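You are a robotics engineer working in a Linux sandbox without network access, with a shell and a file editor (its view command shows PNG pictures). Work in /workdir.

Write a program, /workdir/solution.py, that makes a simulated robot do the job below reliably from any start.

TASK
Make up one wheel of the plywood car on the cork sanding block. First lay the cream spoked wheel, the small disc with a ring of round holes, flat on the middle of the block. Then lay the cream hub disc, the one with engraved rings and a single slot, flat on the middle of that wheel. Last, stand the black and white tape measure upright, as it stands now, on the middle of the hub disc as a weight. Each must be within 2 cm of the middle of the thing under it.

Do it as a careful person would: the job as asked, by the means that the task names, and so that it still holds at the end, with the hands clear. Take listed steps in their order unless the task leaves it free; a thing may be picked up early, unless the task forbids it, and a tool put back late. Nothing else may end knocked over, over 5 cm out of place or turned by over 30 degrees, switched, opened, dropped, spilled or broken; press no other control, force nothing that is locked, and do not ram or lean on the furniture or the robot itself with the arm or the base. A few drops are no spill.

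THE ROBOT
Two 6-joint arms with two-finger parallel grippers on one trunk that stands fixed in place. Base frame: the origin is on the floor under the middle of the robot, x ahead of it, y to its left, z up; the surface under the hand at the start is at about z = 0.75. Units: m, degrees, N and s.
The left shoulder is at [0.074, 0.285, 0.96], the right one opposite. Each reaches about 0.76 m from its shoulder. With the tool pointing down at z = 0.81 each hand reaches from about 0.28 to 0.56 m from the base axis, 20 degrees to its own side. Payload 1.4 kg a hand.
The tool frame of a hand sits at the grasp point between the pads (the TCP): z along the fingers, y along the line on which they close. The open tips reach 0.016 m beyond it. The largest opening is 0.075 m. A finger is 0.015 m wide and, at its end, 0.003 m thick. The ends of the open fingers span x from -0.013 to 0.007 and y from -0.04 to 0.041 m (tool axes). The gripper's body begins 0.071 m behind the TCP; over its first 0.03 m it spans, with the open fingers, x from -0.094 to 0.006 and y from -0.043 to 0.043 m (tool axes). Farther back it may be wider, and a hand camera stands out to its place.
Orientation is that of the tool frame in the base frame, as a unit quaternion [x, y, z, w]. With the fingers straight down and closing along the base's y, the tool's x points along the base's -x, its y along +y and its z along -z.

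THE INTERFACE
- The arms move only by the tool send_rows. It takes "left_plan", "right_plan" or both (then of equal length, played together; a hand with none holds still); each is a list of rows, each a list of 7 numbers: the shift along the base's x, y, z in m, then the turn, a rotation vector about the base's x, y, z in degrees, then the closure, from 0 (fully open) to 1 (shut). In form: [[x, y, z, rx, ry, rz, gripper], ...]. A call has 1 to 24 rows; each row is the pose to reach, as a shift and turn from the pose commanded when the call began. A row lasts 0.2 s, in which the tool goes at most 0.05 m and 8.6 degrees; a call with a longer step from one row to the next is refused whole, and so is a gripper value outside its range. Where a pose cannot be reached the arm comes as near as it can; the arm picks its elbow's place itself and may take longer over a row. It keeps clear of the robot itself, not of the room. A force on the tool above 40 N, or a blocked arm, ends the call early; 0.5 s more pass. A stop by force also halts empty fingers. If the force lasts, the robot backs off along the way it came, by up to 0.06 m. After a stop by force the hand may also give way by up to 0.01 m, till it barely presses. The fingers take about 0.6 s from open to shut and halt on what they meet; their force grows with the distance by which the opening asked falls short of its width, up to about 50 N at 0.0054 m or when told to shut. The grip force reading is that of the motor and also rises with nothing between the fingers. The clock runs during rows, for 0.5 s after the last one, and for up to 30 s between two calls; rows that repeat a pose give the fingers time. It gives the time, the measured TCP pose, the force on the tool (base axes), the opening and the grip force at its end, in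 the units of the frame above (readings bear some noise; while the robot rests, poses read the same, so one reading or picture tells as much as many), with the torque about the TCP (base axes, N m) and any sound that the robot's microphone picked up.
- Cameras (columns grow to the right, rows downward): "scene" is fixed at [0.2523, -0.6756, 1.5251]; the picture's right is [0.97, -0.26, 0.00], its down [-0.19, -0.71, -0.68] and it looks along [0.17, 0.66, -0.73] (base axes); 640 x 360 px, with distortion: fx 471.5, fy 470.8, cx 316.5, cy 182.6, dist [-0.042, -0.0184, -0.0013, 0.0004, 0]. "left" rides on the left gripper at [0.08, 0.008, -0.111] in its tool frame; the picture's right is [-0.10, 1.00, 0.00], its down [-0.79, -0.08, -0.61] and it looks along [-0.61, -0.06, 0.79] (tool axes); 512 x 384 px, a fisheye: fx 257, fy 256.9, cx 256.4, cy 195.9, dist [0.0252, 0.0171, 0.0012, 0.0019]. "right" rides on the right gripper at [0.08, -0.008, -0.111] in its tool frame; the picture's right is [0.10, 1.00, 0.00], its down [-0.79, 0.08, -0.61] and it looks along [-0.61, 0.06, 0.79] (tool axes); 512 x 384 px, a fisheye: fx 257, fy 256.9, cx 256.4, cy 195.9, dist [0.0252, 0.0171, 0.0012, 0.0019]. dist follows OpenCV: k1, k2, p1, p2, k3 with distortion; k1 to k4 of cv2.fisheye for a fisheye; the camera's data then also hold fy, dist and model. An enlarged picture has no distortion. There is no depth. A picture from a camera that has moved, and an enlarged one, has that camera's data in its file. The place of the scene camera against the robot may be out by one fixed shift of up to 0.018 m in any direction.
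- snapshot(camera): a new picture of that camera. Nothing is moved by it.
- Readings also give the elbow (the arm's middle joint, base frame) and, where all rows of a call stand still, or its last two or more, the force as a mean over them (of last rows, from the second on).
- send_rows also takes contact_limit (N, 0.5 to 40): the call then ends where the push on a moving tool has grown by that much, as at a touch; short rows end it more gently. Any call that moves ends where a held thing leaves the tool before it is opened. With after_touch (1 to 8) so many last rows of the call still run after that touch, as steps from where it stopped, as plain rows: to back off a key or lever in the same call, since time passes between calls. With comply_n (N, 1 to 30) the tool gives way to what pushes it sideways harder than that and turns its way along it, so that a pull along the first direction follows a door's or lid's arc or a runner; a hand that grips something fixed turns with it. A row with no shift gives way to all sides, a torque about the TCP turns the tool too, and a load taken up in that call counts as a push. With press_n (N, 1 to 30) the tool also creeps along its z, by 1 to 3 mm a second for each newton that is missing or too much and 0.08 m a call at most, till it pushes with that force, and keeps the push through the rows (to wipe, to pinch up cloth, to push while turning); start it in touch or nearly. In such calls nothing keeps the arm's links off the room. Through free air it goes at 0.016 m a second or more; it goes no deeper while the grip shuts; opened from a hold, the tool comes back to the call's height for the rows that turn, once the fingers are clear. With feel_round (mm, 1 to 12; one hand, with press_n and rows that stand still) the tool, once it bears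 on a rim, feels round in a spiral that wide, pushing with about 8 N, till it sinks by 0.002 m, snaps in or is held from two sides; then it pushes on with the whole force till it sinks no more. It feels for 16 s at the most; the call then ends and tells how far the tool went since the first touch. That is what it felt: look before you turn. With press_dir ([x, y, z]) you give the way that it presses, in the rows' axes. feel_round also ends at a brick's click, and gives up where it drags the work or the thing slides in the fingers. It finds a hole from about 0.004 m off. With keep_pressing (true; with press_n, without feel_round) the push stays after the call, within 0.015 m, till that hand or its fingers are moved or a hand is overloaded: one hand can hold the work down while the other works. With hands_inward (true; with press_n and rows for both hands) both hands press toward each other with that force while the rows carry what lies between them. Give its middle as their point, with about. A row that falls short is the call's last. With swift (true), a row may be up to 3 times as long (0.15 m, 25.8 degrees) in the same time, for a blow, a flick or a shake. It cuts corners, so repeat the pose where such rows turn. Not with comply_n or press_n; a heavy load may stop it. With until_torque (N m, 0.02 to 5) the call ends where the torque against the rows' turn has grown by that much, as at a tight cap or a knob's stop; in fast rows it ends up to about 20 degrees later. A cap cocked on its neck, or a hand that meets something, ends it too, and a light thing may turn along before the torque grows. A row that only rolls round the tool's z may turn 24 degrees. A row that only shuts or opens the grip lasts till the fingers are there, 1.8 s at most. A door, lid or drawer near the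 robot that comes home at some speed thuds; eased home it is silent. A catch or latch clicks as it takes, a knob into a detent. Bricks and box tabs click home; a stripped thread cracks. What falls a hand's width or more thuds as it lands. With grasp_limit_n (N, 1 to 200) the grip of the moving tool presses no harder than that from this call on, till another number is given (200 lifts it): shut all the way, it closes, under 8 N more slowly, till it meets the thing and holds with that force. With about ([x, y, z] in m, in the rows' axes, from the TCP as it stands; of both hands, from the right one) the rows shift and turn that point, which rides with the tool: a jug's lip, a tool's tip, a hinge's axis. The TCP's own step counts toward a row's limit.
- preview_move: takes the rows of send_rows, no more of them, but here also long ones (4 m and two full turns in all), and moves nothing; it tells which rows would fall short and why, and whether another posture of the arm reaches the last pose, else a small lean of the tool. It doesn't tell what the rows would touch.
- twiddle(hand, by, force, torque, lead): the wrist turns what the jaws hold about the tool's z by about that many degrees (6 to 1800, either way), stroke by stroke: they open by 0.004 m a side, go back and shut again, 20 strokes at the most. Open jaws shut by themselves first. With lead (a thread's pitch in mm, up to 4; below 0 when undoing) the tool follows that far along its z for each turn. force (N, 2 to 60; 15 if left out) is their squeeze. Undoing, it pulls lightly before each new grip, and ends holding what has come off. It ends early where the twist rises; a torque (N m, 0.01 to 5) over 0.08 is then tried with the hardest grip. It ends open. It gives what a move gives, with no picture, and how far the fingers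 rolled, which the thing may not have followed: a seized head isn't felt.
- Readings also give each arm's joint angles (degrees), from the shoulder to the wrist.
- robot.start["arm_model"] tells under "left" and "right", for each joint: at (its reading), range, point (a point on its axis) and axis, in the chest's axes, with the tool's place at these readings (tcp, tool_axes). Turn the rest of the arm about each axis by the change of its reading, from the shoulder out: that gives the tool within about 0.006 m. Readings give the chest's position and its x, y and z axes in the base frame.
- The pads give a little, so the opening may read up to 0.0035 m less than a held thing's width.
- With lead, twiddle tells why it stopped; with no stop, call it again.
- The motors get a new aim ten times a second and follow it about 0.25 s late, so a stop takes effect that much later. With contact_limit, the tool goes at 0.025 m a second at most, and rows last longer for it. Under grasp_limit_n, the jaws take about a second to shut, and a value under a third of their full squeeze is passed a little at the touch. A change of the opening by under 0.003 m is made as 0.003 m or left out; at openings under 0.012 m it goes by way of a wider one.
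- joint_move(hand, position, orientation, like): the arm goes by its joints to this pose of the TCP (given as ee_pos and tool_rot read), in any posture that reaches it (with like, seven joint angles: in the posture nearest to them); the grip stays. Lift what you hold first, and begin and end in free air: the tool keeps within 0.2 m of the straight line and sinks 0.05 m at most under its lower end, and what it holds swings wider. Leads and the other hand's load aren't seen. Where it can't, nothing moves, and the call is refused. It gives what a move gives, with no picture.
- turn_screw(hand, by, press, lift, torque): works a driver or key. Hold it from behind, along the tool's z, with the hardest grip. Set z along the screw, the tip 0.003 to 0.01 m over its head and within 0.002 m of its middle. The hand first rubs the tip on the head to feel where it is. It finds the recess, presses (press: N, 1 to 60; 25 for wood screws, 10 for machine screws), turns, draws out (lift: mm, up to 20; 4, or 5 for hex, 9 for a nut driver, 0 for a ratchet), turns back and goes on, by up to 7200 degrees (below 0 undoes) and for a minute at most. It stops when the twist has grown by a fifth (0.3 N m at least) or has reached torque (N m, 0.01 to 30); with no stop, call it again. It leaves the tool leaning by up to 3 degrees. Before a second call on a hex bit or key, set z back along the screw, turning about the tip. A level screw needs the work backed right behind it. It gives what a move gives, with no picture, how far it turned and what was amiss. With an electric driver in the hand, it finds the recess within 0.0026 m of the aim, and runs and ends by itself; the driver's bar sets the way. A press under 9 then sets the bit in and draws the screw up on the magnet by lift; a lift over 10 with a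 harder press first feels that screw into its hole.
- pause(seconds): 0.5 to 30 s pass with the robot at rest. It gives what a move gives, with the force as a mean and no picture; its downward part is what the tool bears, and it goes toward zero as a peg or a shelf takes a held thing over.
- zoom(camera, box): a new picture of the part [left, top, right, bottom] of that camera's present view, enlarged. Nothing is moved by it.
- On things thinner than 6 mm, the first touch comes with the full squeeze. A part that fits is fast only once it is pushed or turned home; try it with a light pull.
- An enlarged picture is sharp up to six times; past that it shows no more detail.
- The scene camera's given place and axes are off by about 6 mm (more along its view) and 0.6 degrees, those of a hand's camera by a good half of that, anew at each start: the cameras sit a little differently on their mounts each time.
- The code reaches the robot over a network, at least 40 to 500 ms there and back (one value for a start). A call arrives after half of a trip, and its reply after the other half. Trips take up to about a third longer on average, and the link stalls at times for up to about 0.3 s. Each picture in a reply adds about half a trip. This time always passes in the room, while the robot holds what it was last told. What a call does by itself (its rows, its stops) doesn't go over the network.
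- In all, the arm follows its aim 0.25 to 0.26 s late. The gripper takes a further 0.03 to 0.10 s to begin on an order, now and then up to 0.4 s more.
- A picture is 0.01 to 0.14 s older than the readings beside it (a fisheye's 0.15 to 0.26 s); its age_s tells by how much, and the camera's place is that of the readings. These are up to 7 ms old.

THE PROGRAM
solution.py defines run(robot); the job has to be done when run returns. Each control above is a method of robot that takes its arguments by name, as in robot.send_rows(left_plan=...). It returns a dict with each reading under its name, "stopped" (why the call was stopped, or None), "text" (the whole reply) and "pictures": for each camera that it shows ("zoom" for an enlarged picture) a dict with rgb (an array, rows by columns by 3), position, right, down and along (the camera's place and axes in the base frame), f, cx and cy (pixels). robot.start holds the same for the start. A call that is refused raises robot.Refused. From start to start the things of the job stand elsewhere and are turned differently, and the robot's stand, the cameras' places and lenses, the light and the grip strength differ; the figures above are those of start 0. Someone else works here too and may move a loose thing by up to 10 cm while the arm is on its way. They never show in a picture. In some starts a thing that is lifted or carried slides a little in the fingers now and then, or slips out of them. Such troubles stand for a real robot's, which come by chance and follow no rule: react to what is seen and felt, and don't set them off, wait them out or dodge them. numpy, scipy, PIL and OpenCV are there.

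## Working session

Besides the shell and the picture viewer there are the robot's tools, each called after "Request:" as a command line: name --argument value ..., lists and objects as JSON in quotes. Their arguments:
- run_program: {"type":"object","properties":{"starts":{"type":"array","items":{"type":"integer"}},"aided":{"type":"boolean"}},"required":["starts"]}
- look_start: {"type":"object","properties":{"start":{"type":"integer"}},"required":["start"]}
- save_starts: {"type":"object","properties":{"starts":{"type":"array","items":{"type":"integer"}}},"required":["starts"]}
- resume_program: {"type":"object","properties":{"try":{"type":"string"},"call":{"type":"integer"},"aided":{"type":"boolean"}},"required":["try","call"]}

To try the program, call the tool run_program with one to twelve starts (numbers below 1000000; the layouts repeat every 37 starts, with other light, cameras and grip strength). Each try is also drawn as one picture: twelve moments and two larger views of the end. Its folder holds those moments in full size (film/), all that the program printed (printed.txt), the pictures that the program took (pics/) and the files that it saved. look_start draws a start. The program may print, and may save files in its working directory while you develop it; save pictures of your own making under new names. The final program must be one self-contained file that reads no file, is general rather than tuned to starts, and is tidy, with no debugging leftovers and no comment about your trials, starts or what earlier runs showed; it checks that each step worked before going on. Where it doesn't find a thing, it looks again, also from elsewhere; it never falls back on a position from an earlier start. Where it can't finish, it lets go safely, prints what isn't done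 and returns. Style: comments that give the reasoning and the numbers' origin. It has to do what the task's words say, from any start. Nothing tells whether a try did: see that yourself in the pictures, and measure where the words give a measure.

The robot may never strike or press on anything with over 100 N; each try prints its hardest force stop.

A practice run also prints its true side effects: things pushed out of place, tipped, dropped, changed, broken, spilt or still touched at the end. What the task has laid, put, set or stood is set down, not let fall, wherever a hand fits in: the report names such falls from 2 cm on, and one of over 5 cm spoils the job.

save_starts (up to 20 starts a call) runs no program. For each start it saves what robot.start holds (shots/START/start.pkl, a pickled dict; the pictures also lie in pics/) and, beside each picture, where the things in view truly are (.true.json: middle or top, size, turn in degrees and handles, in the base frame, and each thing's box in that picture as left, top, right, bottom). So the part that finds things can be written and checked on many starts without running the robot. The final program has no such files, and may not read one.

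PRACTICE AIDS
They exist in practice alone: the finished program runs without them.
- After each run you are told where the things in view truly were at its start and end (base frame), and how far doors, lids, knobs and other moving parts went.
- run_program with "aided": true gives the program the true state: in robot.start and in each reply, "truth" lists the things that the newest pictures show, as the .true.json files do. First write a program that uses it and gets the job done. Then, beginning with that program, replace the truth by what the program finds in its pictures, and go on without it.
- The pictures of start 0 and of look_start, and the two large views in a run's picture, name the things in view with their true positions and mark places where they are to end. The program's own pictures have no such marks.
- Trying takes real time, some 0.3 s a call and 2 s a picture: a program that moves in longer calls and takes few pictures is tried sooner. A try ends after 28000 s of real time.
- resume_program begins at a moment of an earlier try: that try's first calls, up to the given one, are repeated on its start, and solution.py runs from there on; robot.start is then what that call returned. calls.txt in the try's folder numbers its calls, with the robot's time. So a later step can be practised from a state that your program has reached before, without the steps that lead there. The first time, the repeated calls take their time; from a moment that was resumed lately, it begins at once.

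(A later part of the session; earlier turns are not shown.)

View /workdir/tmp/b0.png

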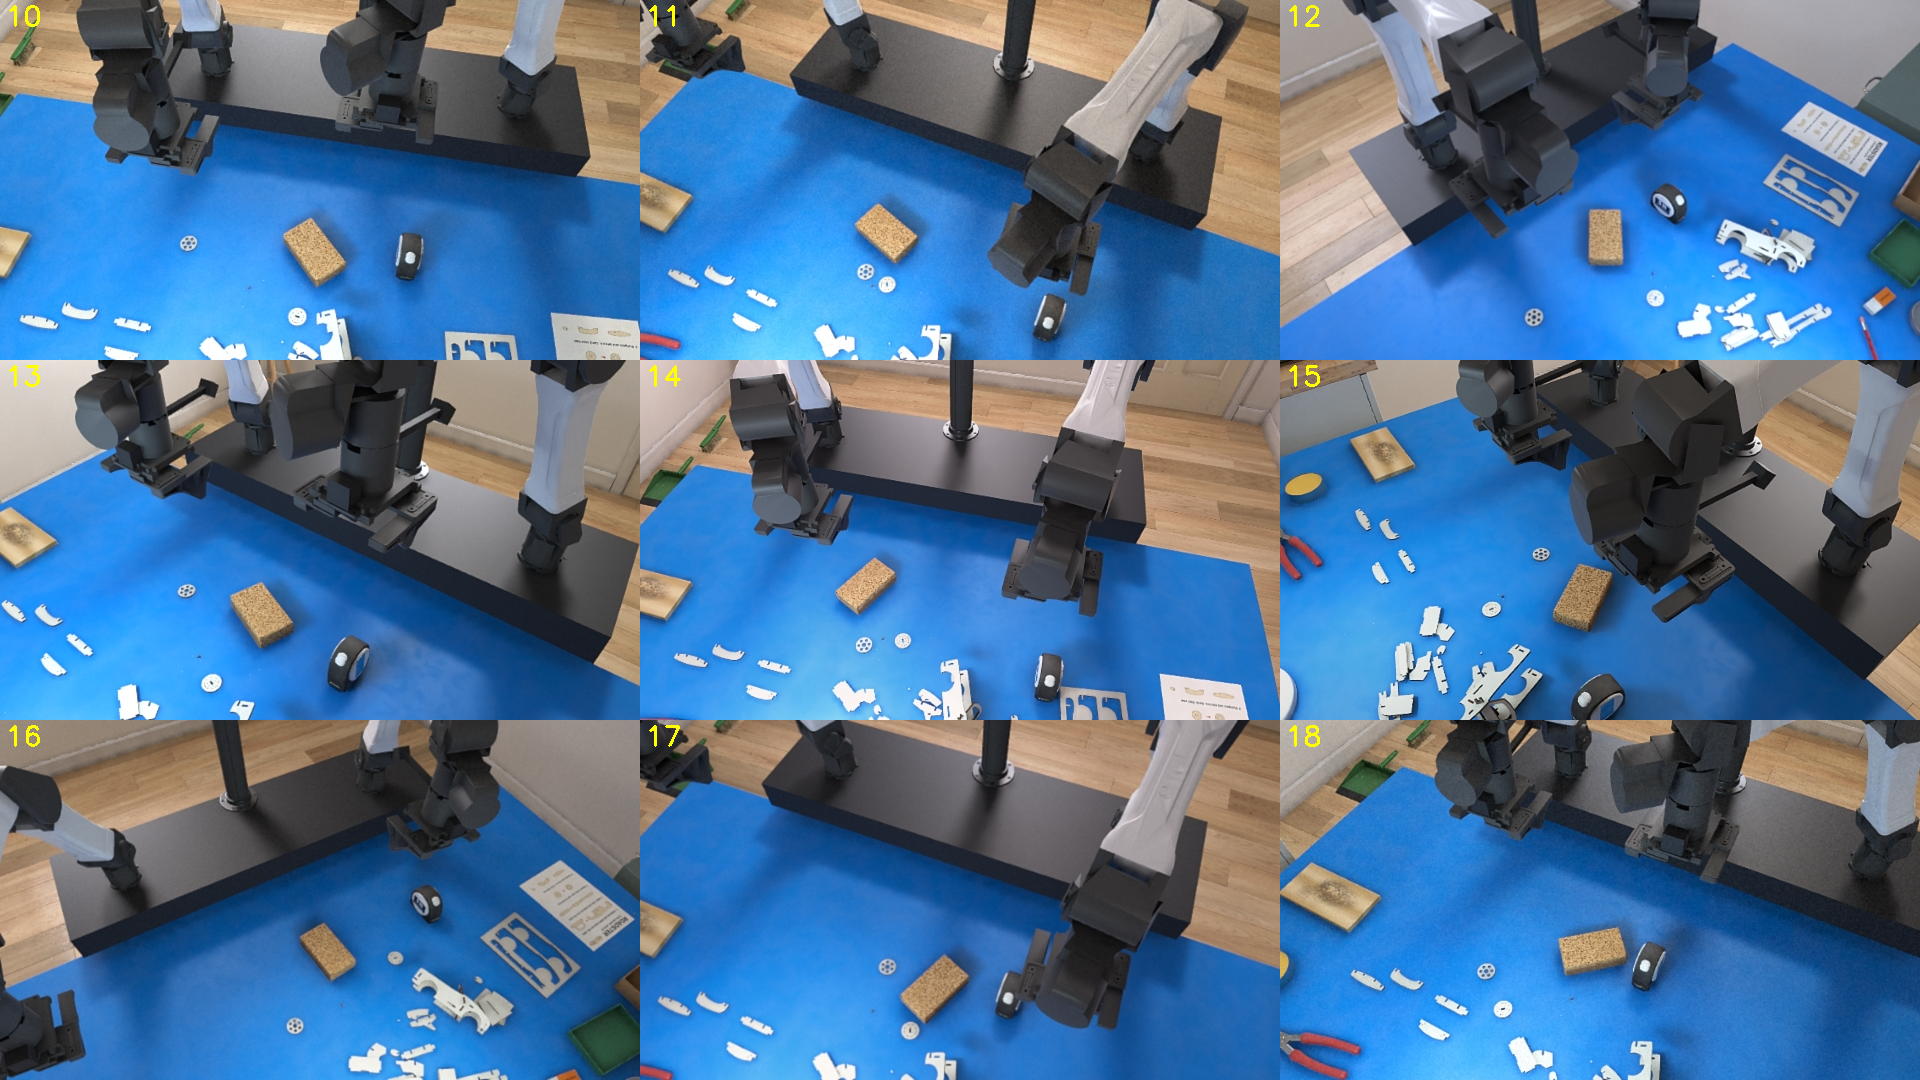

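View /workdir/tmp/c.png

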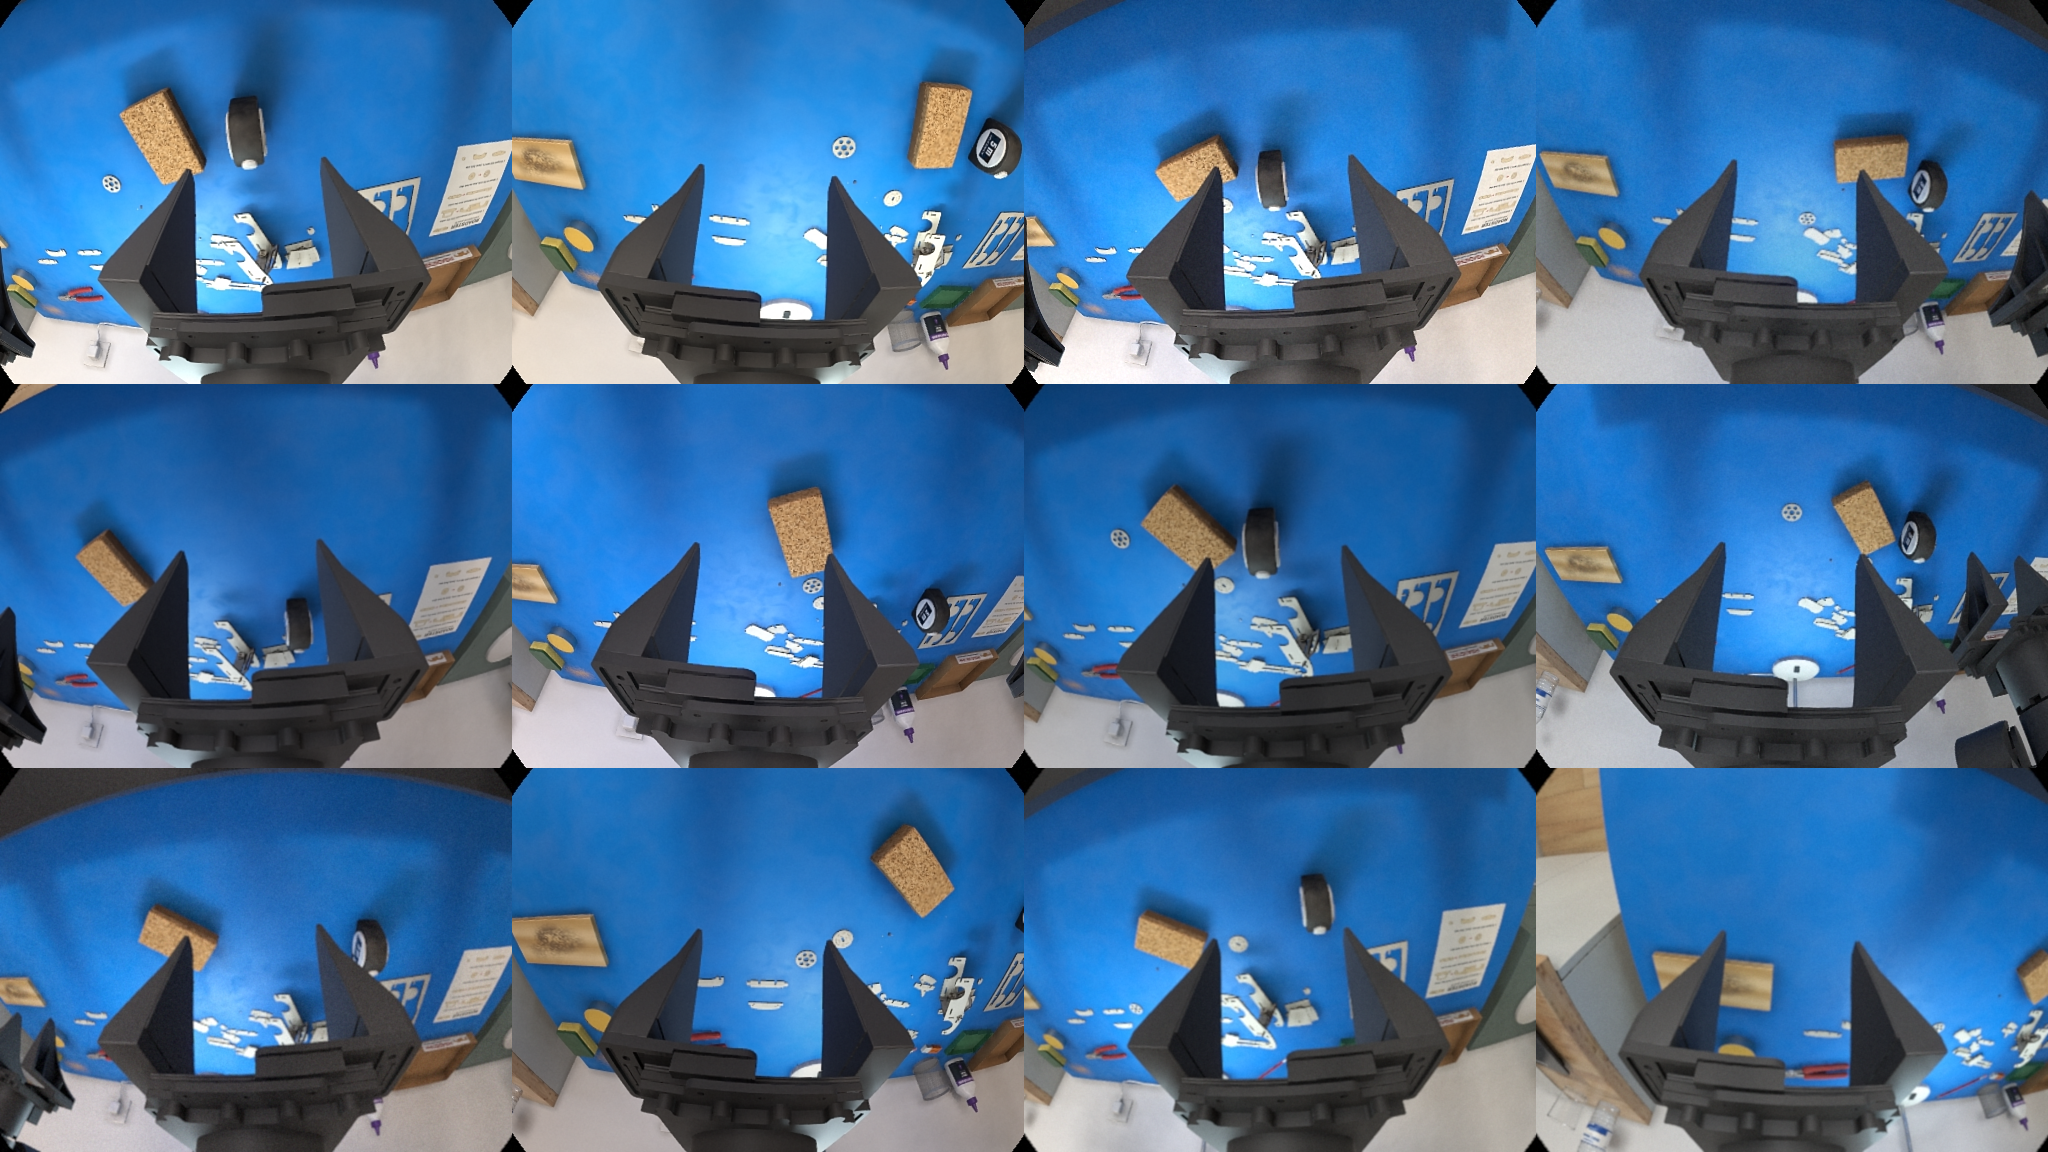

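```bash
cd /workdir; mkdir -p dev; cat > dev/geo.py <<'E'
import numpy as np, cv2, json, pickle
from scipy.spatial.transform import Rotation as Rot
def camR(p):
    R=np.array([p['right'],p['down'],p['along']],float).T
    u,_,vt=np.linalg.svd(R); return u@vt
def proj_cam(p,X):
    X=np.atleast_2d(X)
    fy=p.get('fy',p['f']); m=p.get('model')
    if m=='fisheye':
        r=np.hypot(X[:,0],X[:,1])+1e-12; th=np.arctan2(r,X[:,2]); k=p['dist']; t2=th*th
        d=th*(1+t2*(k[0]+t2*(k[1]+t2*(k[2]+t2*k[3]))))/r
        x,y=X[:,0]*d,X[:,1]*d
    else:
        x,y=X[:,0]/X[:,2],X[:,1]/X[:,2]
        if m=='radial':
            k1,k2,p1,p2,k3=p['dist']; r2=x*x+y*y; g=1+r2*(k1+r2*(k2+r2*k3))
            x,y=x*g+2*p1*x*y+p2*(r2+2*x*x), y*g+p1*(r2+2*y*y)+2*p2*x*y
    return np.c_[p['f']*x+p['cx'],fy*y+p['cy']]
def proj(p,X,R=None,t=None):
    R=camR(p) if R is None else R; t=np.array(p['position']) if t is None else t
    return proj_cam(p,(np.atleast_2d(X)-t)@R)
def corners(t):
    s=np.array(t['size'])/2; c=np.array([[a,b,d] for a in(-1,1) for b in(-1,1) for d in (-1,1)])*s
    return Rot.from_euler('z',t['yaw'],degrees=True).apply(c)+t['centre']
E
cat > tmp/t1.py <<'E'
import sys; sys.path.insert(0,'dev')
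from geo import *
from scipy.optimize import least_squares
np.set_printoptions(precision=1,suppress=True,linewidth=200)
for i in range(0,24):
    s=pickle.load(open(f'shots/{i}/start.pkl','rb'))
    o=f'{i:2d} '
    for c in ['scene','left','right']:
        p=s['pictures'][c]
        T=[t for t in json.load(open(f'shots/{i}/pics/000_{c}.true.json'))['things'] if 'box' in t and t['tilt']<=1]
        H,W=p['rgb'].shape[:2]
        T=[t for t in T if t['box'][0]>0 and t['box'][1]>0 and t['box'][2]<W-1 and t['box'][3]<H-1]
        if len(T)<4: o+=' few |'; continue
        R0=camR(p); t0=np.array(p['position'])
        def res(x):
            R=Rot.from_rotvec(x[:3]).as_matrix()@R0; r=[]
            for t in T:
                u=proj(p,corners(t),R,t0+x[3:]); r+=list(np.r_[u.min(0),u.max(0)]-t['box'])
            return np.r_[r,x[3:]/0.05]
        f=least_squares(res,np.zeros(6),loss='soft_l1')
        o+=f"{c[0]} n{len(T)} rot{np.degrees(f.x[:3])} t{f.x[3:]*1000} rms {np.sqrt(np.mean(f.fun**2)):.1f}"
        if c!='scene':
            tcp=np.array(s[c+'_ee_pos']); o+=f" tcp{(Rot.from_rotvec(f.x[:3]).apply(tcp-t0)+t0+f.x[3:]-tcp)*1000}"
        o+=' | '
    print(o)
E
python3 tmp/t1.py
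```

```text
 0 s n7 rot[-0.5  1.   0.5] t[ 8.1  9.1 22.4] rms 1.4 | l n7 rot[-3.6 -1.1 -0.6] t[-10.5 -13.6   5. ] rms 2.5 tcp[ -8.6 -21.4   7.2] | r n6 rot[-2.7 -0.3 -4.7] t[-35.2 -12.3  35.7] rms 4.6 tcp[-34.5 -24.2  36.1] | 
 1 s n10 rot[ 0.   0.7 -0.3] t[22.5 10.  16.4] rms 3.1 | l n7 rot[ 3.1 -0.6 -0.8] t[ 3.5 -2.5  0.5] rms 2.8 tcp[4.6 2.2 1. ] | r n8 rot[-2.6 -2.2  1.5] t[ -8.7   1.2 -11. ] rms 3.0 tcp[-4.7 -1.4 -8.1] | 
 2 s n9 rot[-0.4  1.1  1.1] t[ 14.7 -10.9  12.6] rms 2.6 | l n6 rot[ 2.2  2.8 -0.8] t[10.5 -3.3 19.8] rms 3.7 tcp[ 5.  -0.2 15.7] | r n6 rot[1.  0.2 2.2] t[ -1.2 -22.4  21. ] rms 2.2 tcp[ -2.  -17.5  20.9] | 
 3 s n7 rot[-0.3  0.1  0.6] t[ 9.8  6.5 24.4] rms 2.1 | l n5 rot[ 2.2 -0.8  1.9] t[  0.5 -10.5   3.8] rms 1.6 tcp[ 2.  -3.6  4.7] | r n6 rot[ 0.4 -0.6 -1.4] t[-3.5 11.5 23.4] rms 2.5 tcp[-2.  10.3 24.4] | 
 4 s n8 rot[2.2 5.6 0.4] t[ 59.  -26.5 -21.2] rms 5.5 | l n8 rot[3.4 1.3 2.8] t[ 12.4 -11.8  10.4] rms 3.1 tcp[10.1 -1.4  8.4] | r n6 rot[-0.3 -3.9 -2.7] t[-4.1 17.9 12.9] rms 3.8 tcp[ 3.5 13.6 18.5] | 
 5 s n9 rot[ 1.   0.3 -0.4] t[  6.1 -11.8   6.2] rms 2.7 | l n7 rot[-0.8  1.5  2.1] t[ 7.5 -2.6 13. ] rms 2.8 tcp[ 4.8 -1.3 11. ] | r n8 rot[ 0.2 -1.6 -3.9] t[-16.8  16.9  -0.4] rms 3.8 tcp[-13.4  11.7   1.9] | 
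 6 s n7 rot[-0.7  0.4  0.8] t[  0.5 -12.8  30.5] rms 1.4 | l n9 rot[ 1.8  2.1 -1.3] t[13.2 -2.  12.7] rms 1.8 tcp[ 9.  -0.2  9.6] | r n6 rot[-1.5  1.7  0.4] t[4.6 1.6 5.9] rms 5.1 tcp[ 1.2 -0.7  3.4] | 
 7 s n10 rot[0.4 0.6 0. ] t[16.1 10.  25.9] rms 1.8 | l n8 rot[-1.  -0.4  1.6] t[ 1.7 -3.5  4. ] rms 2.8 tcp[ 2.7 -3.1  4.7] | r n7 rot[ 1.4 -0.5 -0.1] t[ -0.2 -12.4  13.7] rms 2.4 tcp[  0.8 -10.   14.7] | 
 8 s n10 rot[-0.8  0.2  0.2] t[ 7.6 -3.1 15.5] rms 3.1 | l n7 rot[-0.9 -4.5  3.7] t[-17.3 -11.8   1. ] rms 2.7 tcp[-8.4 -8.2  7.7] | r n7 rot[ 0.4 -0.8  3. ] t[  0.6 -12.2  11.5] rms 2.9 tcp[ 1.6 -7.2 12.7] | 
 9 s n8 rot[ 0.1  3.5 -0.3] t[47.6 -3.2 -2.3] rms 3.6 | l n8 rot[ 2.8  2.7 -1.1] t[3.3 2.2 9.9] rms 3.0 tcp[-2.1  6.   5.8] | r n6 rot[ 1.5 -1.1 -1.1] t[ 6.5 -1.9  1.1] rms 2.7 tcp[ 8.8 -0.7  2.9] | 
10 s n6 rot[-0.4  0.4  0.2] t[10.8  5.2 18.2] rms 1.9 | l n9 rot[-0.6  1.6  0.7] t[-1.3 -6.6 13.9] rms 1.7 tcp[-4.3 -6.7 11.7] | r n10 rot[-0.2 -2.3  0.6] t[ 3.4 -1.6  2.3] rms 3.7 tcp[ 7.8 -1.2  5.5] | 
11 s n4 rot[ 2.1 -0.   0.2] t[  0.8 -28.4  23.1] rms 1.5 | l n8 rot[2.6 2.2 4.2] t[ 7.3 -5.7 -1.1] rms 4.0 tcp[ 3.3  5.2 -4.3] | r n6 rot[ 2.  -1.3 -1. ] t[ 2.  -3.5  4.6] rms 1.2 tcp[ 4.6 -1.1  6.6] | 
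12 s n9 rot[ 0.8  2.7 -0.1] t[20.9 -5.3 -2.9] rms 3.2 | l n7 rot[1.7 2.2 0.7] t[ 1.   4.9 12.2] rms 2.7 tcp[-3.3  9.2  8.9] | r n5 rot[-2.9  2.8  0.6] t[10.   4.9 14.9] rms 2.5 tcp[ 4.5  0.  10.8] | 
13 s n7 rot[-0.5  1.7  0.5] t[15.8 13.1  9.4] rms 2.7 | l n8 rot[ 0.1  0.8 -4.9] t[2.2 7.9 5.8] rms 2.8 tcp[-0.2  1.3  4.7] | r n8 rot[-3.1  0.6  3.8] t[ 2.3 -7.7  2.1] rms 3.0 tcp[ 0.6 -8.4  0.9] | 
14 s n6 rot[ 1.3  0.5 -0.4] t[ 10.4 -17.9  12. ] rms 2.0 | l n9 rot[ 4.   0.6 -3.2] t[ 0.5 -1.6  6.1] rms 3.8 tcp[-1.   1.6  4.8] | r n9 rot[-0.2 -0.2  3.1] t[ 2.7 -6.9  1.6] rms 4.3 tcp[ 2.5 -2.9  1.8] | 
15 s n8 rot[-1.3  1.3 -0.5] t[ 9.2  4.2 -9.5] rms 4.1 | l n6 rot[-0.8  2.3 -1. ] t[7.4 4.5 8.2] rms 2.4 tcp[2.8 1.7 5.3] | r n8 rot[-3.2  3.7  0.7] t[15.6 -6.3 20.4] rms 2.7 tcp[  8.3 -11.7  15.1] | 
16 s n7 rot[-1.1  2.6  1. ] t[58.5  6.9 11.7] rms 2.3 | l n8 rot[-4.8  0.  -0.5] t[-1.6  9.9 -2.2] rms 2.0 tcp[-1.8  0.1 -1.1] |  few |
17 s n4 rot[-1.3 -6.6  0.4] t[-86.6  29.2  61.4] rms 2.0 | l n9 rot[0.3 0.6 2.3] t[ 5.  -6.4  9.3] rms 3.6 tcp[ 4.1 -2.7  8.5] | r n4 rot[-0.9  3.7  4.5] t[ 40.3 -94.4  82.9] rms 0.9 tcp[ 32.2 -90.2  77.7] | 
18 s n10 rot[ 0.9 -0.7 -0.1] t[ 7.7 -8.8 29.3] rms 2.6 | l n9 rot[ 2.9  1.5 -0. ] t[ 7.8 -7.3 12.6] rms 2.7 tcp[ 4.8 -1.7 10.3] | r n8 rot[4.  1.2 5. ] t[ 15.7 -47.5  -0.8] rms 4.0 tcp[ 12.1 -32.7  -1.4] | 
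19 s n9 rot[-0.7  0.8  0.3] t[ 17.3 -10.6  27.2] rms 3.6 | l n7 rot[ 1.8  6.4 -0.8] t[14.6  3.6 20.2] rms 2.5 tcp[ 1.6  6.2 11.6] | r n9 rot[-0.7  2.1 -2.4] t[ 2.1  4.  10.3] rms 3.5 tcp[-1.7 -0.6  7.4] | 
20 s n10 rot[-1.2  2.5  1.4] t[35.2 18.3 -4.4] rms 2.5 | l n10 rot[0.2 0.4 1.9] t[ 2.3 -3.8  5.8] rms 2.8 tcp[ 1.9 -0.8  5.3] | r n8 rot[ 0.4  2.9 -4.2] t[10.8  0.1 14.8] rms 3.2 tcp[ 5.4 -4.9 10.8] | 
21 s n11 rot[ 0.2 -0.3  0.6] t[-1.7 10.9  6.6] rms 1.2 | l n6 rot[-0.4  2.   1. ] t[ 6.4 -1.6 11.9] rms 3.7 tcp[ 2.7 -1.1  9.2] | r n7 rot[1.6 1.1 0.4] t[-1.7  6.1 27.4] rms 4.6 tcp[-3.9  9.7 26.1] | 
22 s n7 rot[-0.6  1.5  0.1] t[23.2 -0.6 25.7] rms 1.6 | l n9 rot[ 0.6 -1.4  3.9] t[ -8.6 -11.3   5.6] rms 2.6 tcp[-5.6 -4.7  7.5] | r n7 rot[-2.7  0.1 -1.6] t[-8.9  7.2  8.4] rms 1.2 tcp[-8.9 -0.1  8.1] | 
23 s n9 rot[1.1 2.5 0.4] t[ 30.9 -14.4 -14. ] rms 2.6 | l n9 rot[0.8 1.1 2.1] t[ 1.2 -5.7  9. ] rms 4.2 tcp[-0.7 -1.2  7.4] | r n5 rot[ 1.1 -1.   0.1] t[ -7.5 -10.7  11.7] rms 1.2 tcp[-5.5 -8.4 13.3] | 
```

```bash
cd /workdir; cat > solution.py <<'E'
import numpy as np, pickle, time
from scipy.spatial.transform import Rotation as Rot
LOG=[]
def run(robot):
    st=robot.start
    LOG.append(('start',{},st))
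    state={'r':st}
    def call(name,**k):
        try:
            r=getattr(robot,name)(**k)
        except robot.Refused as e:
            print('REFUSED',name,e); return None
        LOG.append((name,k,r))
        print('>>',name,{a:b for a,b in k.items() if 'plan' not in a}, 'pics',list(r.get('pictures',{})))
        if 'right_ee_pos' in r: state['r']=r
        return r
    def goto(h,p,R,g=0,**k):
        r=state['r']; p0=np.array(r[h+'_ee_pos']); R0=Rot.from_quat(r[h+'_tool_rot'])
        d=np.array(p)-p0; w=np.degrees((R*R0.inv()).as_rotvec())
        n=int(max(np.linalg.norm(d)/0.03,np.linalg.norm(w)/6,1))+1
        rows=[list(d*(i+1)/n)+list(w*(i+1)/n)+[g] for i in range(n)]
        r=call('send_rows',**{h+'_plan':rows},**k)
        if r: print('   want',np.round(p,4),'got',r[h+'_ee_pos'],'rot err',np.round(np.degrees((Rot.from_quat(r[h+'_tool_rot'])*R.inv()).as_rotvec()),2),'F',r[h+'_ft_force'],r['stopped'],r['time_s'],r[h+'_joint angles'])
        return r
    def ori(yaw,lean=0): return Rot.from_euler('z',yaw,degrees=True)*Rot.from_euler('y',180-lean,degrees=True)
    print([m for m in dir(robot) if not m.startswith('_')])
    r=call('preview_move',right_plan=[[0.4,0.2,-0.2,0,0,0,0]]); print(r)
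    r=goto('left',[0.30,0.25,0.98],ori(0)); print(r['text']); print(list(r))
    r=goto('right',[0.45,-0.2,0.95],ori(0))
    r=call('zoom',camera='right',box=[160,60,352,204]); print(r['text']); print({a:(b if a!='rgb' else b.shape) for a,b in r['pictures']['zoom'].items()})
    r=call('snapshot',camera='right'); print(r['text'])
    r=goto('right',[0.43,-0.17,0.86],ori(0))
    r=goto('right',[0.43,-0.17,0.86],ori(60))
    r=goto('right',[0.53,-0.30,0.85],ori(0))
    r=goto('right',[0.54,-0.309,0.80],ori(0),0.35)
    r=call('zoom',camera='right',box=[176,100,336,220])
    r=call('zoom',camera='scene',box=[360,240,480,330])
    r=call('pause',seconds=1); print(r['text'])
    r=goto('right',[0.54,-0.309,0.75],ori(0),0.35,contact_limit=6); print(r['text'])
    r=call('zoom',camera='right',box=[176,100,336,220])
    r=call('zoom',camera='scene',box=[360,240,480,330])
    r=call('send_rows',right_plan=[[0,0,0,0,0,0,1]]*2); print(r['text'])
    r=call('zoom',camera='right',box=[176,100,336,220])
    r=call('send_rows',right_plan=[[0,0,0.02,0,0,0,1],[0,0,0.05,0,0,0,1]]); print(r['text'])
    r=call('zoom',camera='right',box=[176,100,336,220])
    r=call('zoom',camera='scene',box=[360,200,480,290])
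    pickle.dump(LOG,open('log.pkl','wb'))
E
```

```text
(no output)
```

Request:
run_program --starts '[0]' --aided true

```text
start 0: the program ran to its end; ended at 22 s after 20 calls; force stops 0; side effects: none; picture: runs/003_start0/film.png
truly, at the start (base frame, m): spoked wheel middle [0.54, -0.309, 0.751], turned 173.0 degrees; sanding block middle [0.428, -0.167, 0.765], turned -4.0 degrees; hub disc middle [0.488, -0.092, 0.751], turned 38.0 degrees; tape measure middle [0.489, 0.024, 0.783], turned 0.0 degrees; side panel middle [0.635, 0.04, 0.807], turned 18.0 degrees; dashboard middle [0.616, -0.009, 0.751], turned -109.0 degrees; windscreen frame middle [0.635, 0.068, 0.789], turned 108.0 degrees; side panel middle [0.63, 0.056, 0.757], turned 18.0 degrees; steering wheel middle [0.638, 0.054, 0.771], turned 108.0 degrees; display base middle [0.555, -0.655, 0.756], turned -90.0 degrees; console rib middle [0.64, -0.01, 0.751], turned -99.0 degrees; wing mirror middle [0.616, 0.139, 0.751], turned 40.0 degrees; bulkhead middle [0.658, 0.048, 0.78], turned 108.0 degrees
truly, at the end (base frame, m): spoked wheel middle [0.54, -0.309, 0.751], turned 173.0 degrees; sanding block middle [0.428, -0.167, 0.765], turned -4.0 degrees; hub disc middle [0.488, -0.092, 0.751], turned 38.0 degrees; tape measure middle [0.489, 0.024, 0.783], turned 0.0 degrees; axle bar middle [0.63, -0.3, 0.751], turned -90.0 degrees; rear bumper middle [0.629, -0.4, 0.751], turned -90.0 degrees; nose panel middle [0.681, -0.3, 0.751], turned -90.0 degrees; wood chip middle [0.528, -0.126, 0.751], turned -102.0 degrees; floor plate middle [0.647, -0.149, 0.754], turned -123.0 degrees; front bumper middle [0.659, -0.46, 0.751], turned -90.0 degrees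; seat side middle [0.642, -0.126, 0.751], turned -68.0 degrees; wing mirror middle [0.655, -0.09, 0.751], turned -116.0 degrees; cross brace middle [0.699, -0.109, 0.753], turned -105.0 degrees; seat bar middle [0.71, -0.111, 0.751], turned 71.0 degrees; cross strip middle [0.709, -0.105, 0.758], turned -108.0 degrees; tail panel middle [0.716, -0.102, 0.754], turned -108.0 degrees
ts allow a turn about the tool's z of: [120.0, -120.0]
chest position: [0.0001, 0.0001, 0.96]
chest axes: [[1.0, 0.0, 0.0], [0.0, 1.0, 0.0], [0.0, 0.0, 1.0]]
stopped in row 1 (right hand): the force on the tool changed by as much as was asked; the commanded pose now lies on the row's line, as far along as the tool got
>> zoom {'camera': 'right', 'box': [176, 100, 336, 220]} pics ['zoom']
>> zoom {'camera': 'scene', 'box': [360, 240, 480, 330]} pics ['zoom']
>> send_rows {} pics []
time_s: 20.3
left_ee_pos: [0.3011, 0.2519, 0.9799]
left_tool_rot: [-0.002, 1.0, 0.004, -0.001]
left_ft_force: [-0.1, 0.0, -1.3]
left_mean force: [0.1, -0.21, 0.05]
left_ft_torque: [0.0, 0.03, 0.02]
left_gripper_width: 0.075
left_grip_force: 0.1
left_joint angles: [9.8, 3.9, 0.0, 100.7, 75.7, 90.5, 10.0]
left_elbow: [0.0971, 0.294, 1.223]
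right_ee_pos: [0.5402, -0.3084, 0.8042]
right_tool_rot: [0.003, 1.0, -0.002, 0.0]
right_ft_force: [-1.9, -0.2, 0.2]
right_mean force: [-2.47, 0.56, 0.24]
right_ft_torque: [-0.01, -0.01, -0.05]
right_gripper_width: 0.0
right_grip_force: 37.4
right_joint angles: [-0.9, 72.9, 0.0, 29.3, 77.8, 90.3, -0.5]
right_elbow: [0.332, -0.3039, 1.0379]
right joints allow a turn about the tool's z of: [120.0, -120.0]
chest position: [0.0001, 0.0001, 0.96]
chest axes: [[1.0, 0.0, 0.0], [0.0, 1.0, 0.0], [0.0, 0.0, 1.0]]
>> zoom {'camera': 'right', 'box': [176, 100, 336, 220]} pics ['zoom']
>> send_rows {} pics []
time_s: 21.7
left_ee_pos: [0.3011, 0.2519, 0.9799]
left_tool_rot: [-0.002, 1.0, 0.004, -0.001]
left_ft_force: [-0.3, -0.1, 0.3]
left_ft_torque: [-0.03, -0.01, 0.01]
left_gripper_width: 0.075
left_grip_force: 0.1
left_joint angles: [9.8, 3.9, 0.0, 100.7, 75.7, 90.5, 10.0]
left_elbow: [0.0971, 0.294, 1.223]
right_ee_pos: [0.5365, -0.3084, 0.8361]
right_tool_rot: [0.004, 1.0, -0.002, -0.003]
right_ft_force: [6.4, 1.0, -1.3]
right_ft_torque: [-0.05, 0.06, -0.05]
right_gripper_width: 0.0
right_grip_force: 37.5
right_joint angles: [-0.9, 73.8, 0.0, 20.3, 86.3, 90.2, -0.5]
right_elbow: [0.333, -0.304, 1.0339]
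right hand out of reach, approached as far as the arm can: row 2 (row 2: joint 4 at its end (1 is at the shoulder); short by 0.011 m and 0.0 degrees)
right joints allow a turn about the tool's z of: [120.0, -120.0]
chest position: [0.0001, 0.0001, 0.96]
chest axes: [[1.0, 0.0, 0.0], [0.0, 1.0, 0.0], [0.0, 0.0, 1.0]]
>> zoom {'camera': 'right', 'box': [176, 100, 336, 220]} pics ['zoom']
>> zoom {'camera': 'scene', 'box': [360, 200, 480, 290]} pics ['zoom']
```

```bash
cd /workdir; ls runs/003_start0 runs/003_start0/*/; cat runs/003_start0/calls.txt; grep -v '^left_\|^chest' runs/003_start0/printed.txt | cut -c1-700 | head -90
```

```text
runs/003_start0:
calls.txt
film
film.png
log.pkl
pics
printed.txt
solution.py

runs/003_start0/film/:
00_0s.png
01_0s.png
02_6s.png
03_6s.png
04_6s.png
05_14s.png
06_14s.png
07_19s.png
08_19s.png
09_19s.png
10_22s.png
11_22s.png

runs/003_start0/pics/:
000_left.json
000_left.png
000_right.json
000_right.png
000_scene.json
000_scene.png
005_zoom.json
005_zoom.png
006_right.json
006_right.png
012_zoom.json
012_zoom.png
013_zoom.json
013_zoom.png
016_zoom.json
016_zoom.png
017_zoom.json
017_zoom.png
020_zoom.json
020_zoom.png
022_zoom.json
022_zoom.png
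023_zoom.json
023_zoom.png
1 0.1 s preview_move
2 2.5 s send_rows
3 6.0 s send_rows
4 6.2 s zoom
5 6.4 s snapshot
6 8.1 s send_rows
7 10.9 s send_rows
8 13.6 s send_rows
9 14.8 s send_rows
10 15.0 s zoom
11 15.3 s zoom
12 17.1 s pause
13 18.1 s send_rows
14 18.3 s zoom
15 18.6 s zoom
16 20.3 s send_rows
17 20.5 s zoom
18 21.7 s send_rows
19 21.9 s zoom
20 22.1 s zoom
['Refused', 'start']
>> preview_move {} pics []
{'stopped': None, 'text': 'right hand would fall short: row 1 (row 1: joint 4 at its end (1 is at the shoulder); short by 0.085 m and 0.0 degrees; no clear posture reaches the last pose from here; it does with the tool turned by [21.0, -21.0, 0.0] degrees about the base axes)', 'right hand would fall short': 'row 1 (row 1: joint 4 at its end (1 is at the shoulder); short by 0.085 m and 0.0 degrees; no clear posture reaches the last pose from here; it does with the tool turned by [21.0, -21.0, 0.0] degrees about the base axes)', 'truth': [{'name': 'spoked wheel', 'centre': [0.54, -0.309, 0.751], 'size': [0.031, 0.031, 0.003], 'yaw': 173.0, 'tilt': 0, 'foot_top_z': [0.75, 0.753]}, {'name': 'sa
>> send_rows {} pics []
   want [0.3  0.25 0.98] got [0.3015, 0.252, 0.9799] rot err [0.46 0.11 0.23] F [1.1, -0.3, 0.4] None 2.5 [9.8, 3.9, 0.0, 100.6, 75.7, 90.5, 10.0]
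time_s: 2.5
right_ee_pos: [0.2123, -0.5115, 0.9739]
right_tool_rot: [0.002, 1.0, -0.003, 0.001]
right_ft_force: [-0.2, 0.1, -0.6]
right_ft_torque: [0.01, 0.01, -0.02]
right_gripper_width: 0.075
right_grip_force: 0.2
right_joint angles: [-47.0, 3.4, 0.0, 102.5, 73.8, 90.2, -46.8]
right_elbow: [0.084, -0.3261, 1.224]
left joints allow a turn about the tool's z of: [130.0, -110.0]
['stopped', 'text', 'time_s', 'left_ee_pos', 'left_tool_rot', 'left_ft_force', 'left_ft_torque', 'left_gripper_width', 'left_grip_force', 'left_joint angles', 'left_elbow', 'right_ee_pos', 'right_tool_rot', 'right_ft_force', 'right_ft_torque', 'right_gripper_width', 'right_grip_force', 'right_joint angles', 'right_elbow', "left joints allow a turn about the tool's z of", 'chest position', 'chest axes', 'truth', 'pictures']
>> send_rows {} pics []
   want [ 0.45 -0.2   0.95] got [0.4505, -0.2013, 0.9525] rot err [ 0.23 -0.23  0.11] F [3.1, 0.4, 1.4] None 6.0 [12.7, 41.4, 0.0, 54.4, 83.9, 89.8, 12.6]
>> zoom {'camera': 'right', 'box': [160, 60, 352, 204]} pics ['zoom']
2.32 times; it has an f, cx and cy of its own
{'position': array([ 0.3686, -0.2093,  1.0622]), 'right': array([-0.0987,  0.9952,  0.0035]), 'down': array([0.7858, 0.0758, 0.6138]), 'along': array([ 0.6106,  0.0633, -0.7894]), 'f': 596.9, 'cx': 257.0, 'cy': 427.1, 'age_s': 0.248, 'rgb': (512, 512, 3)}
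>> snapshot {'camera': 'right'} pics ['right']
taken
>> send_rows {} pics []
   want [ 0.43 -0.17  0.86] got [0.4322, -0.1696, 0.8596] rot err [0.34 0.   0.11] F [4.2, 1.1, 1.6] None 8.1 [17.3, 40.4, 0.0, 77.4, 62.1, 89.7, 17.2]
>> send_rows {} pics []
   want [ 0.43 -0.17  0.86] got [0.4269, -0.17, 0.8545] rot err [-0.73  0.11 -0.67] F [4.5, 1.4, -0.5] None 10.9 [23.5, 38.5, 0.0, 81.9, 60.1, 90.6, -35.9]
>> send_rows {} pics []
   want [ 0.53 -0.3   0.85] got [0.5308, -0.2985, 0.8577] rot err [-0.23 -0.57  0.8 ] F [-4.2, 0.7, 0.8] None 13.6 [0.3, 66.7, 0.0, 29.5, 83.3, 90.2, -0.5]
>> send_rows {} pics []
   want [ 0.54  -0.309  0.8  ] got [0.5409, -0.3076, 0.8014] rot err [-0.23 -0.34 -0.34] F [-11.2, 0.9, 0.9] None 14.8 [-0.8, 72.2, 0.0, 31.4, 76.1, 90.2, -0.5]
>> zoom {'camera': 'right', 'box': [176, 100, 336, 220]} pics ['zoom']
>> zoom {'camera': 'scene', 'box': [360, 240, 480, 330]} pics ['zoom']
>> pause {'seconds': 1} pics []
time_s: 17.1
right_ee_pos: [0.5413, -0.3078, 0.8014]
right_tool_rot: [0.003, 1.0, -0.002, 0.003]
right_ft_force: [-3.4, 0.5, 1.6]
right_mean force: [-2.17, 0.57, 0.86]
right_ft_torque: [-0.04, -0.02, -0.05]
right_gripper_width: 0.049
right_grip_force: 0.0
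right_joint angles: [-0.8, 72.2, 0.0, 31.3, 76.1, 90.2, -0.5]
right_elbow: [0.331, -0.3039, 1.0411]
>> send_rows {'contact_limit': 6} pics []
   want [ 0.54  -0.309  0.75 ] got [0.5424, -0.3083, 0.805] rot err [-0.34 -0.57 -0.34] F [2.1, 0.4, 0.2] stopped in row 1 (right hand): the force on the tool changed by as much as was asked; the commanded pose now lies on the row's line, as far along as the tool got 18.1 [-0.8, 72.4, 0.0, 29.9, 77.1, 90.3, -0.5]
time_s: 18.1
right_ee_pos: [0.5424, -0.3083, 0.805]
right_tool_rot: [0.003, 1.0, -0.003, 0.005]
right_ft_force: [2.1, 0.4, 0.2]
right_ft_torque: [-0.02, 0.01, -0.03]
right_gripper_width: 0.049
right_grip_force: 0.2
right_joint angles: [-0.8, 72.4, 0.0, 29.9, 77.1, 90.3, -0.5]
right_elbow: [0.3319, -0.304, 1.0399]
right joints allow a turn about the tool's z of: [120.0, -120.0]
stopped in row 1 (right hand): the force on the tool changed by as much as was asked; the commanded pose now lies on the row's line, as far along as the tool got
>> zoom {'camera': 'right', 'box': [176, 100, 336, 220]} pics ['zoom']
>> zoom {'camera': 'scene', 'box': [360, 240, 480, 330]} pics ['zoom']
>> send_rows {} pics []
time_s: 20.3
right_ee_pos: [0.5402, -0.3084, 0.8042]
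right_tool_rot: [0.003, 1.0, -0.002, 0.0]
right_ft_force: [-1.9, -0.2, 0.2]
right_mean force: [-2.47, 0.56, 0.24]
right_ft_torque: [-0.01, -0.01, -0.05]
right_gripper_width: 0.0
right_grip_force: 37.4
right_joint angles: [-0.9, 72.9, 0.0, 29.3, 77.8, 90.3, -0.5]
right_elbow: [0.332, -0.3039, 1.0379]
right joints allow a turn about the tool's z of: [120.0, -120.0]
>> zoom {'camera': 'right', 'box': [176, 100, 336, 220]} pics ['zoom']
>> send_rows {} pics []
time_s: 21.7
right_ee_pos: [0.5365, -0.3084, 0.8361]
right_tool_rot: [0.004, 1.0, -0.002, -0.003]
right_ft_force: [6.4, 1.0, -1.3]
right_ft_torque: [-0.05, 0.06, -0.05]
right_gripper_width: 0.0
right_grip_force: 37.5
right_joint angles: [-0.9, 73.8, 0.0, 20.3, 86.3, 90.2, -0.5]
right_elbow: [0.333, -0.304, 1.0339]
right hand out of reach, approached as far as the arm can: row 2 (row 2: joint 4 at its end (1 is at the shoulder); short by 0.011 m and 0.0 degrees)
right joints allow a turn about the tool's z of: [120.0, -120.0]
>> zoom {'camera': 'right', 'box': [176, 100, 336, 220]} pics ['zoom']
>> zoom {'camera': 'scene', 'box': [360, 200, 480, 290]} pics ['zoom']
```

View /workdir/runs/003_start0/film.png

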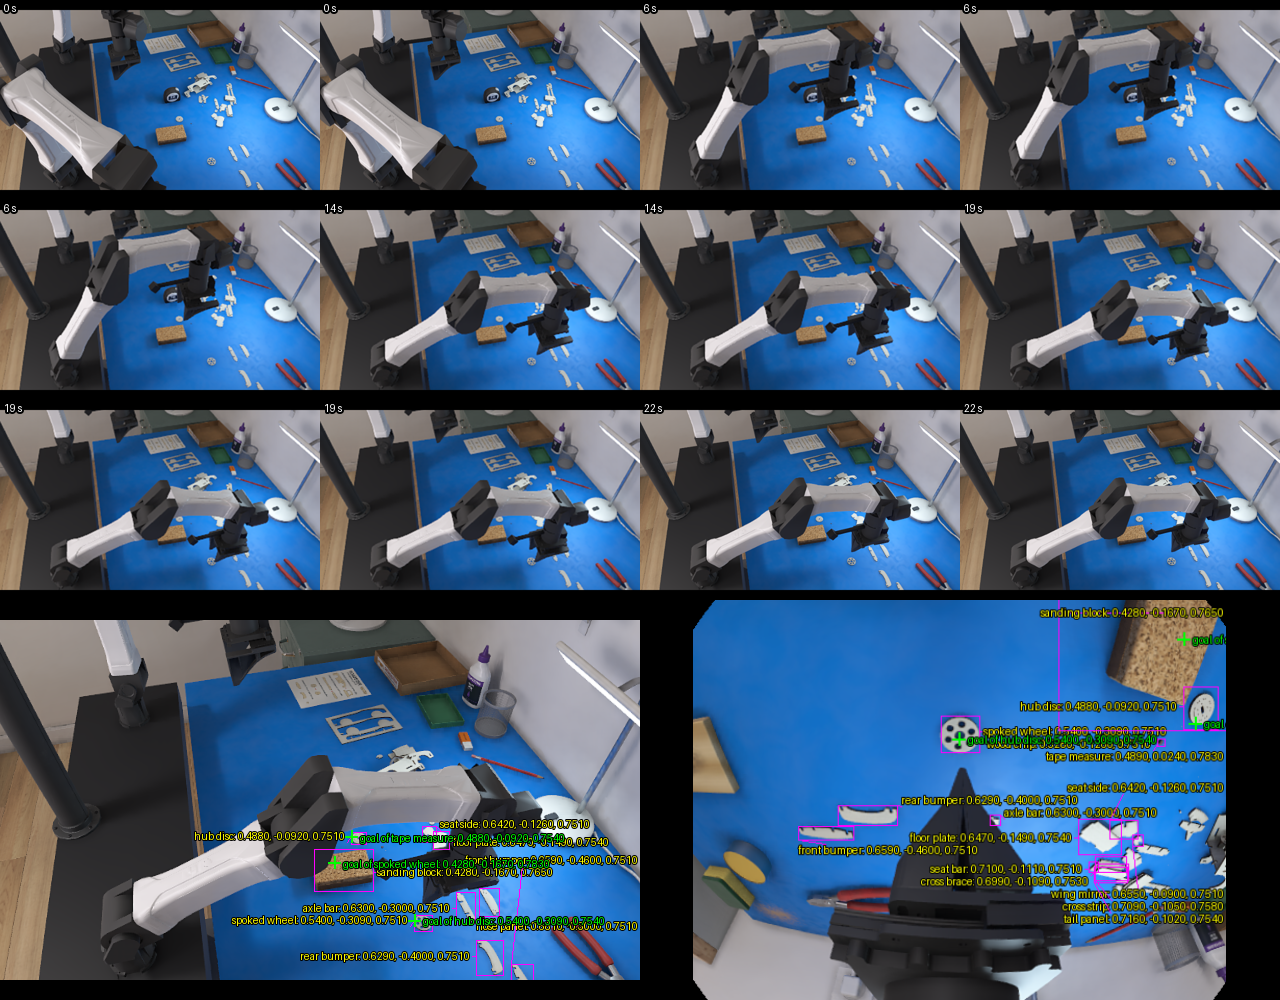

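```bash
cd /workdir; cat > dev/mont.py <<'E'
import cv2,sys,numpy as np
def mont(files,out,cols=4,h=400,labels=True):
    ims=[]
    for f in files:
        im=cv2.imread(f) if isinstance(f,str) else f
        s=h/max(im.shape[:2]); im=cv2.resize(im,None,fx=s,fy=s,interpolation=cv2.INTER_AREA if s<1 else cv2.INTER_CUBIC)
        c=np.zeros((h,h,3),np.uint8); c[:im.shape[0],:im.shape[1]]=im[:h,:h]
        if isinstance(f,str) and labels: cv2.putText(c,f.split('/')[-1][:-4],(3,14),0,0.5,(0,255,255),1)
        ims.append(c)
    while len(ims)%cols: ims.append(np.zeros((h,h,3),np.uint8))
    cv2.imwrite(out,np.vstack([np.hstack(ims[i:i+cols]) for i in range(0,len(ims),cols)]))
if __name__=='__main__':
    mont(sys.argv[4:],sys.argv[1],int(sys.argv[2]),int(sys.argv[3]))
E
python3 dev/mont.py tmp/a.png 3 512 runs/003_start0/pics/{005_zoom,006_right,012_zoom,013_zoom,022_zoom,023_zoom}.png; cat runs/003_start0/pics/01[23]_zoom.json; python3 -c "
import cv2; print(cv2.imread('runs/003_start0/pics/013_zoom.png').shape)"
```

```text
{"position": [0.4593, -0.3145, 0.9107], "right": [-0.0921, 0.9957, -0.0061], "down": [0.7841, 0.0762, 0.616], "along": [0.6138, 0.052, -0.7878], "f": 762.9, "cx": 257.1, "cy": 372.3, "age_s": 0.236}{"position": [0.2523, -0.6756, 1.5251], "right": [0.9667, -0.2558, 0.0], "down": [-0.1879, -0.71, -0.6787], "along": [0.1736, 0.6561, -0.7344], "f": 1841.7, "cx": -87.9, "cy": -225.0, "age_s": 0.021}(358, 640, 3)
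```

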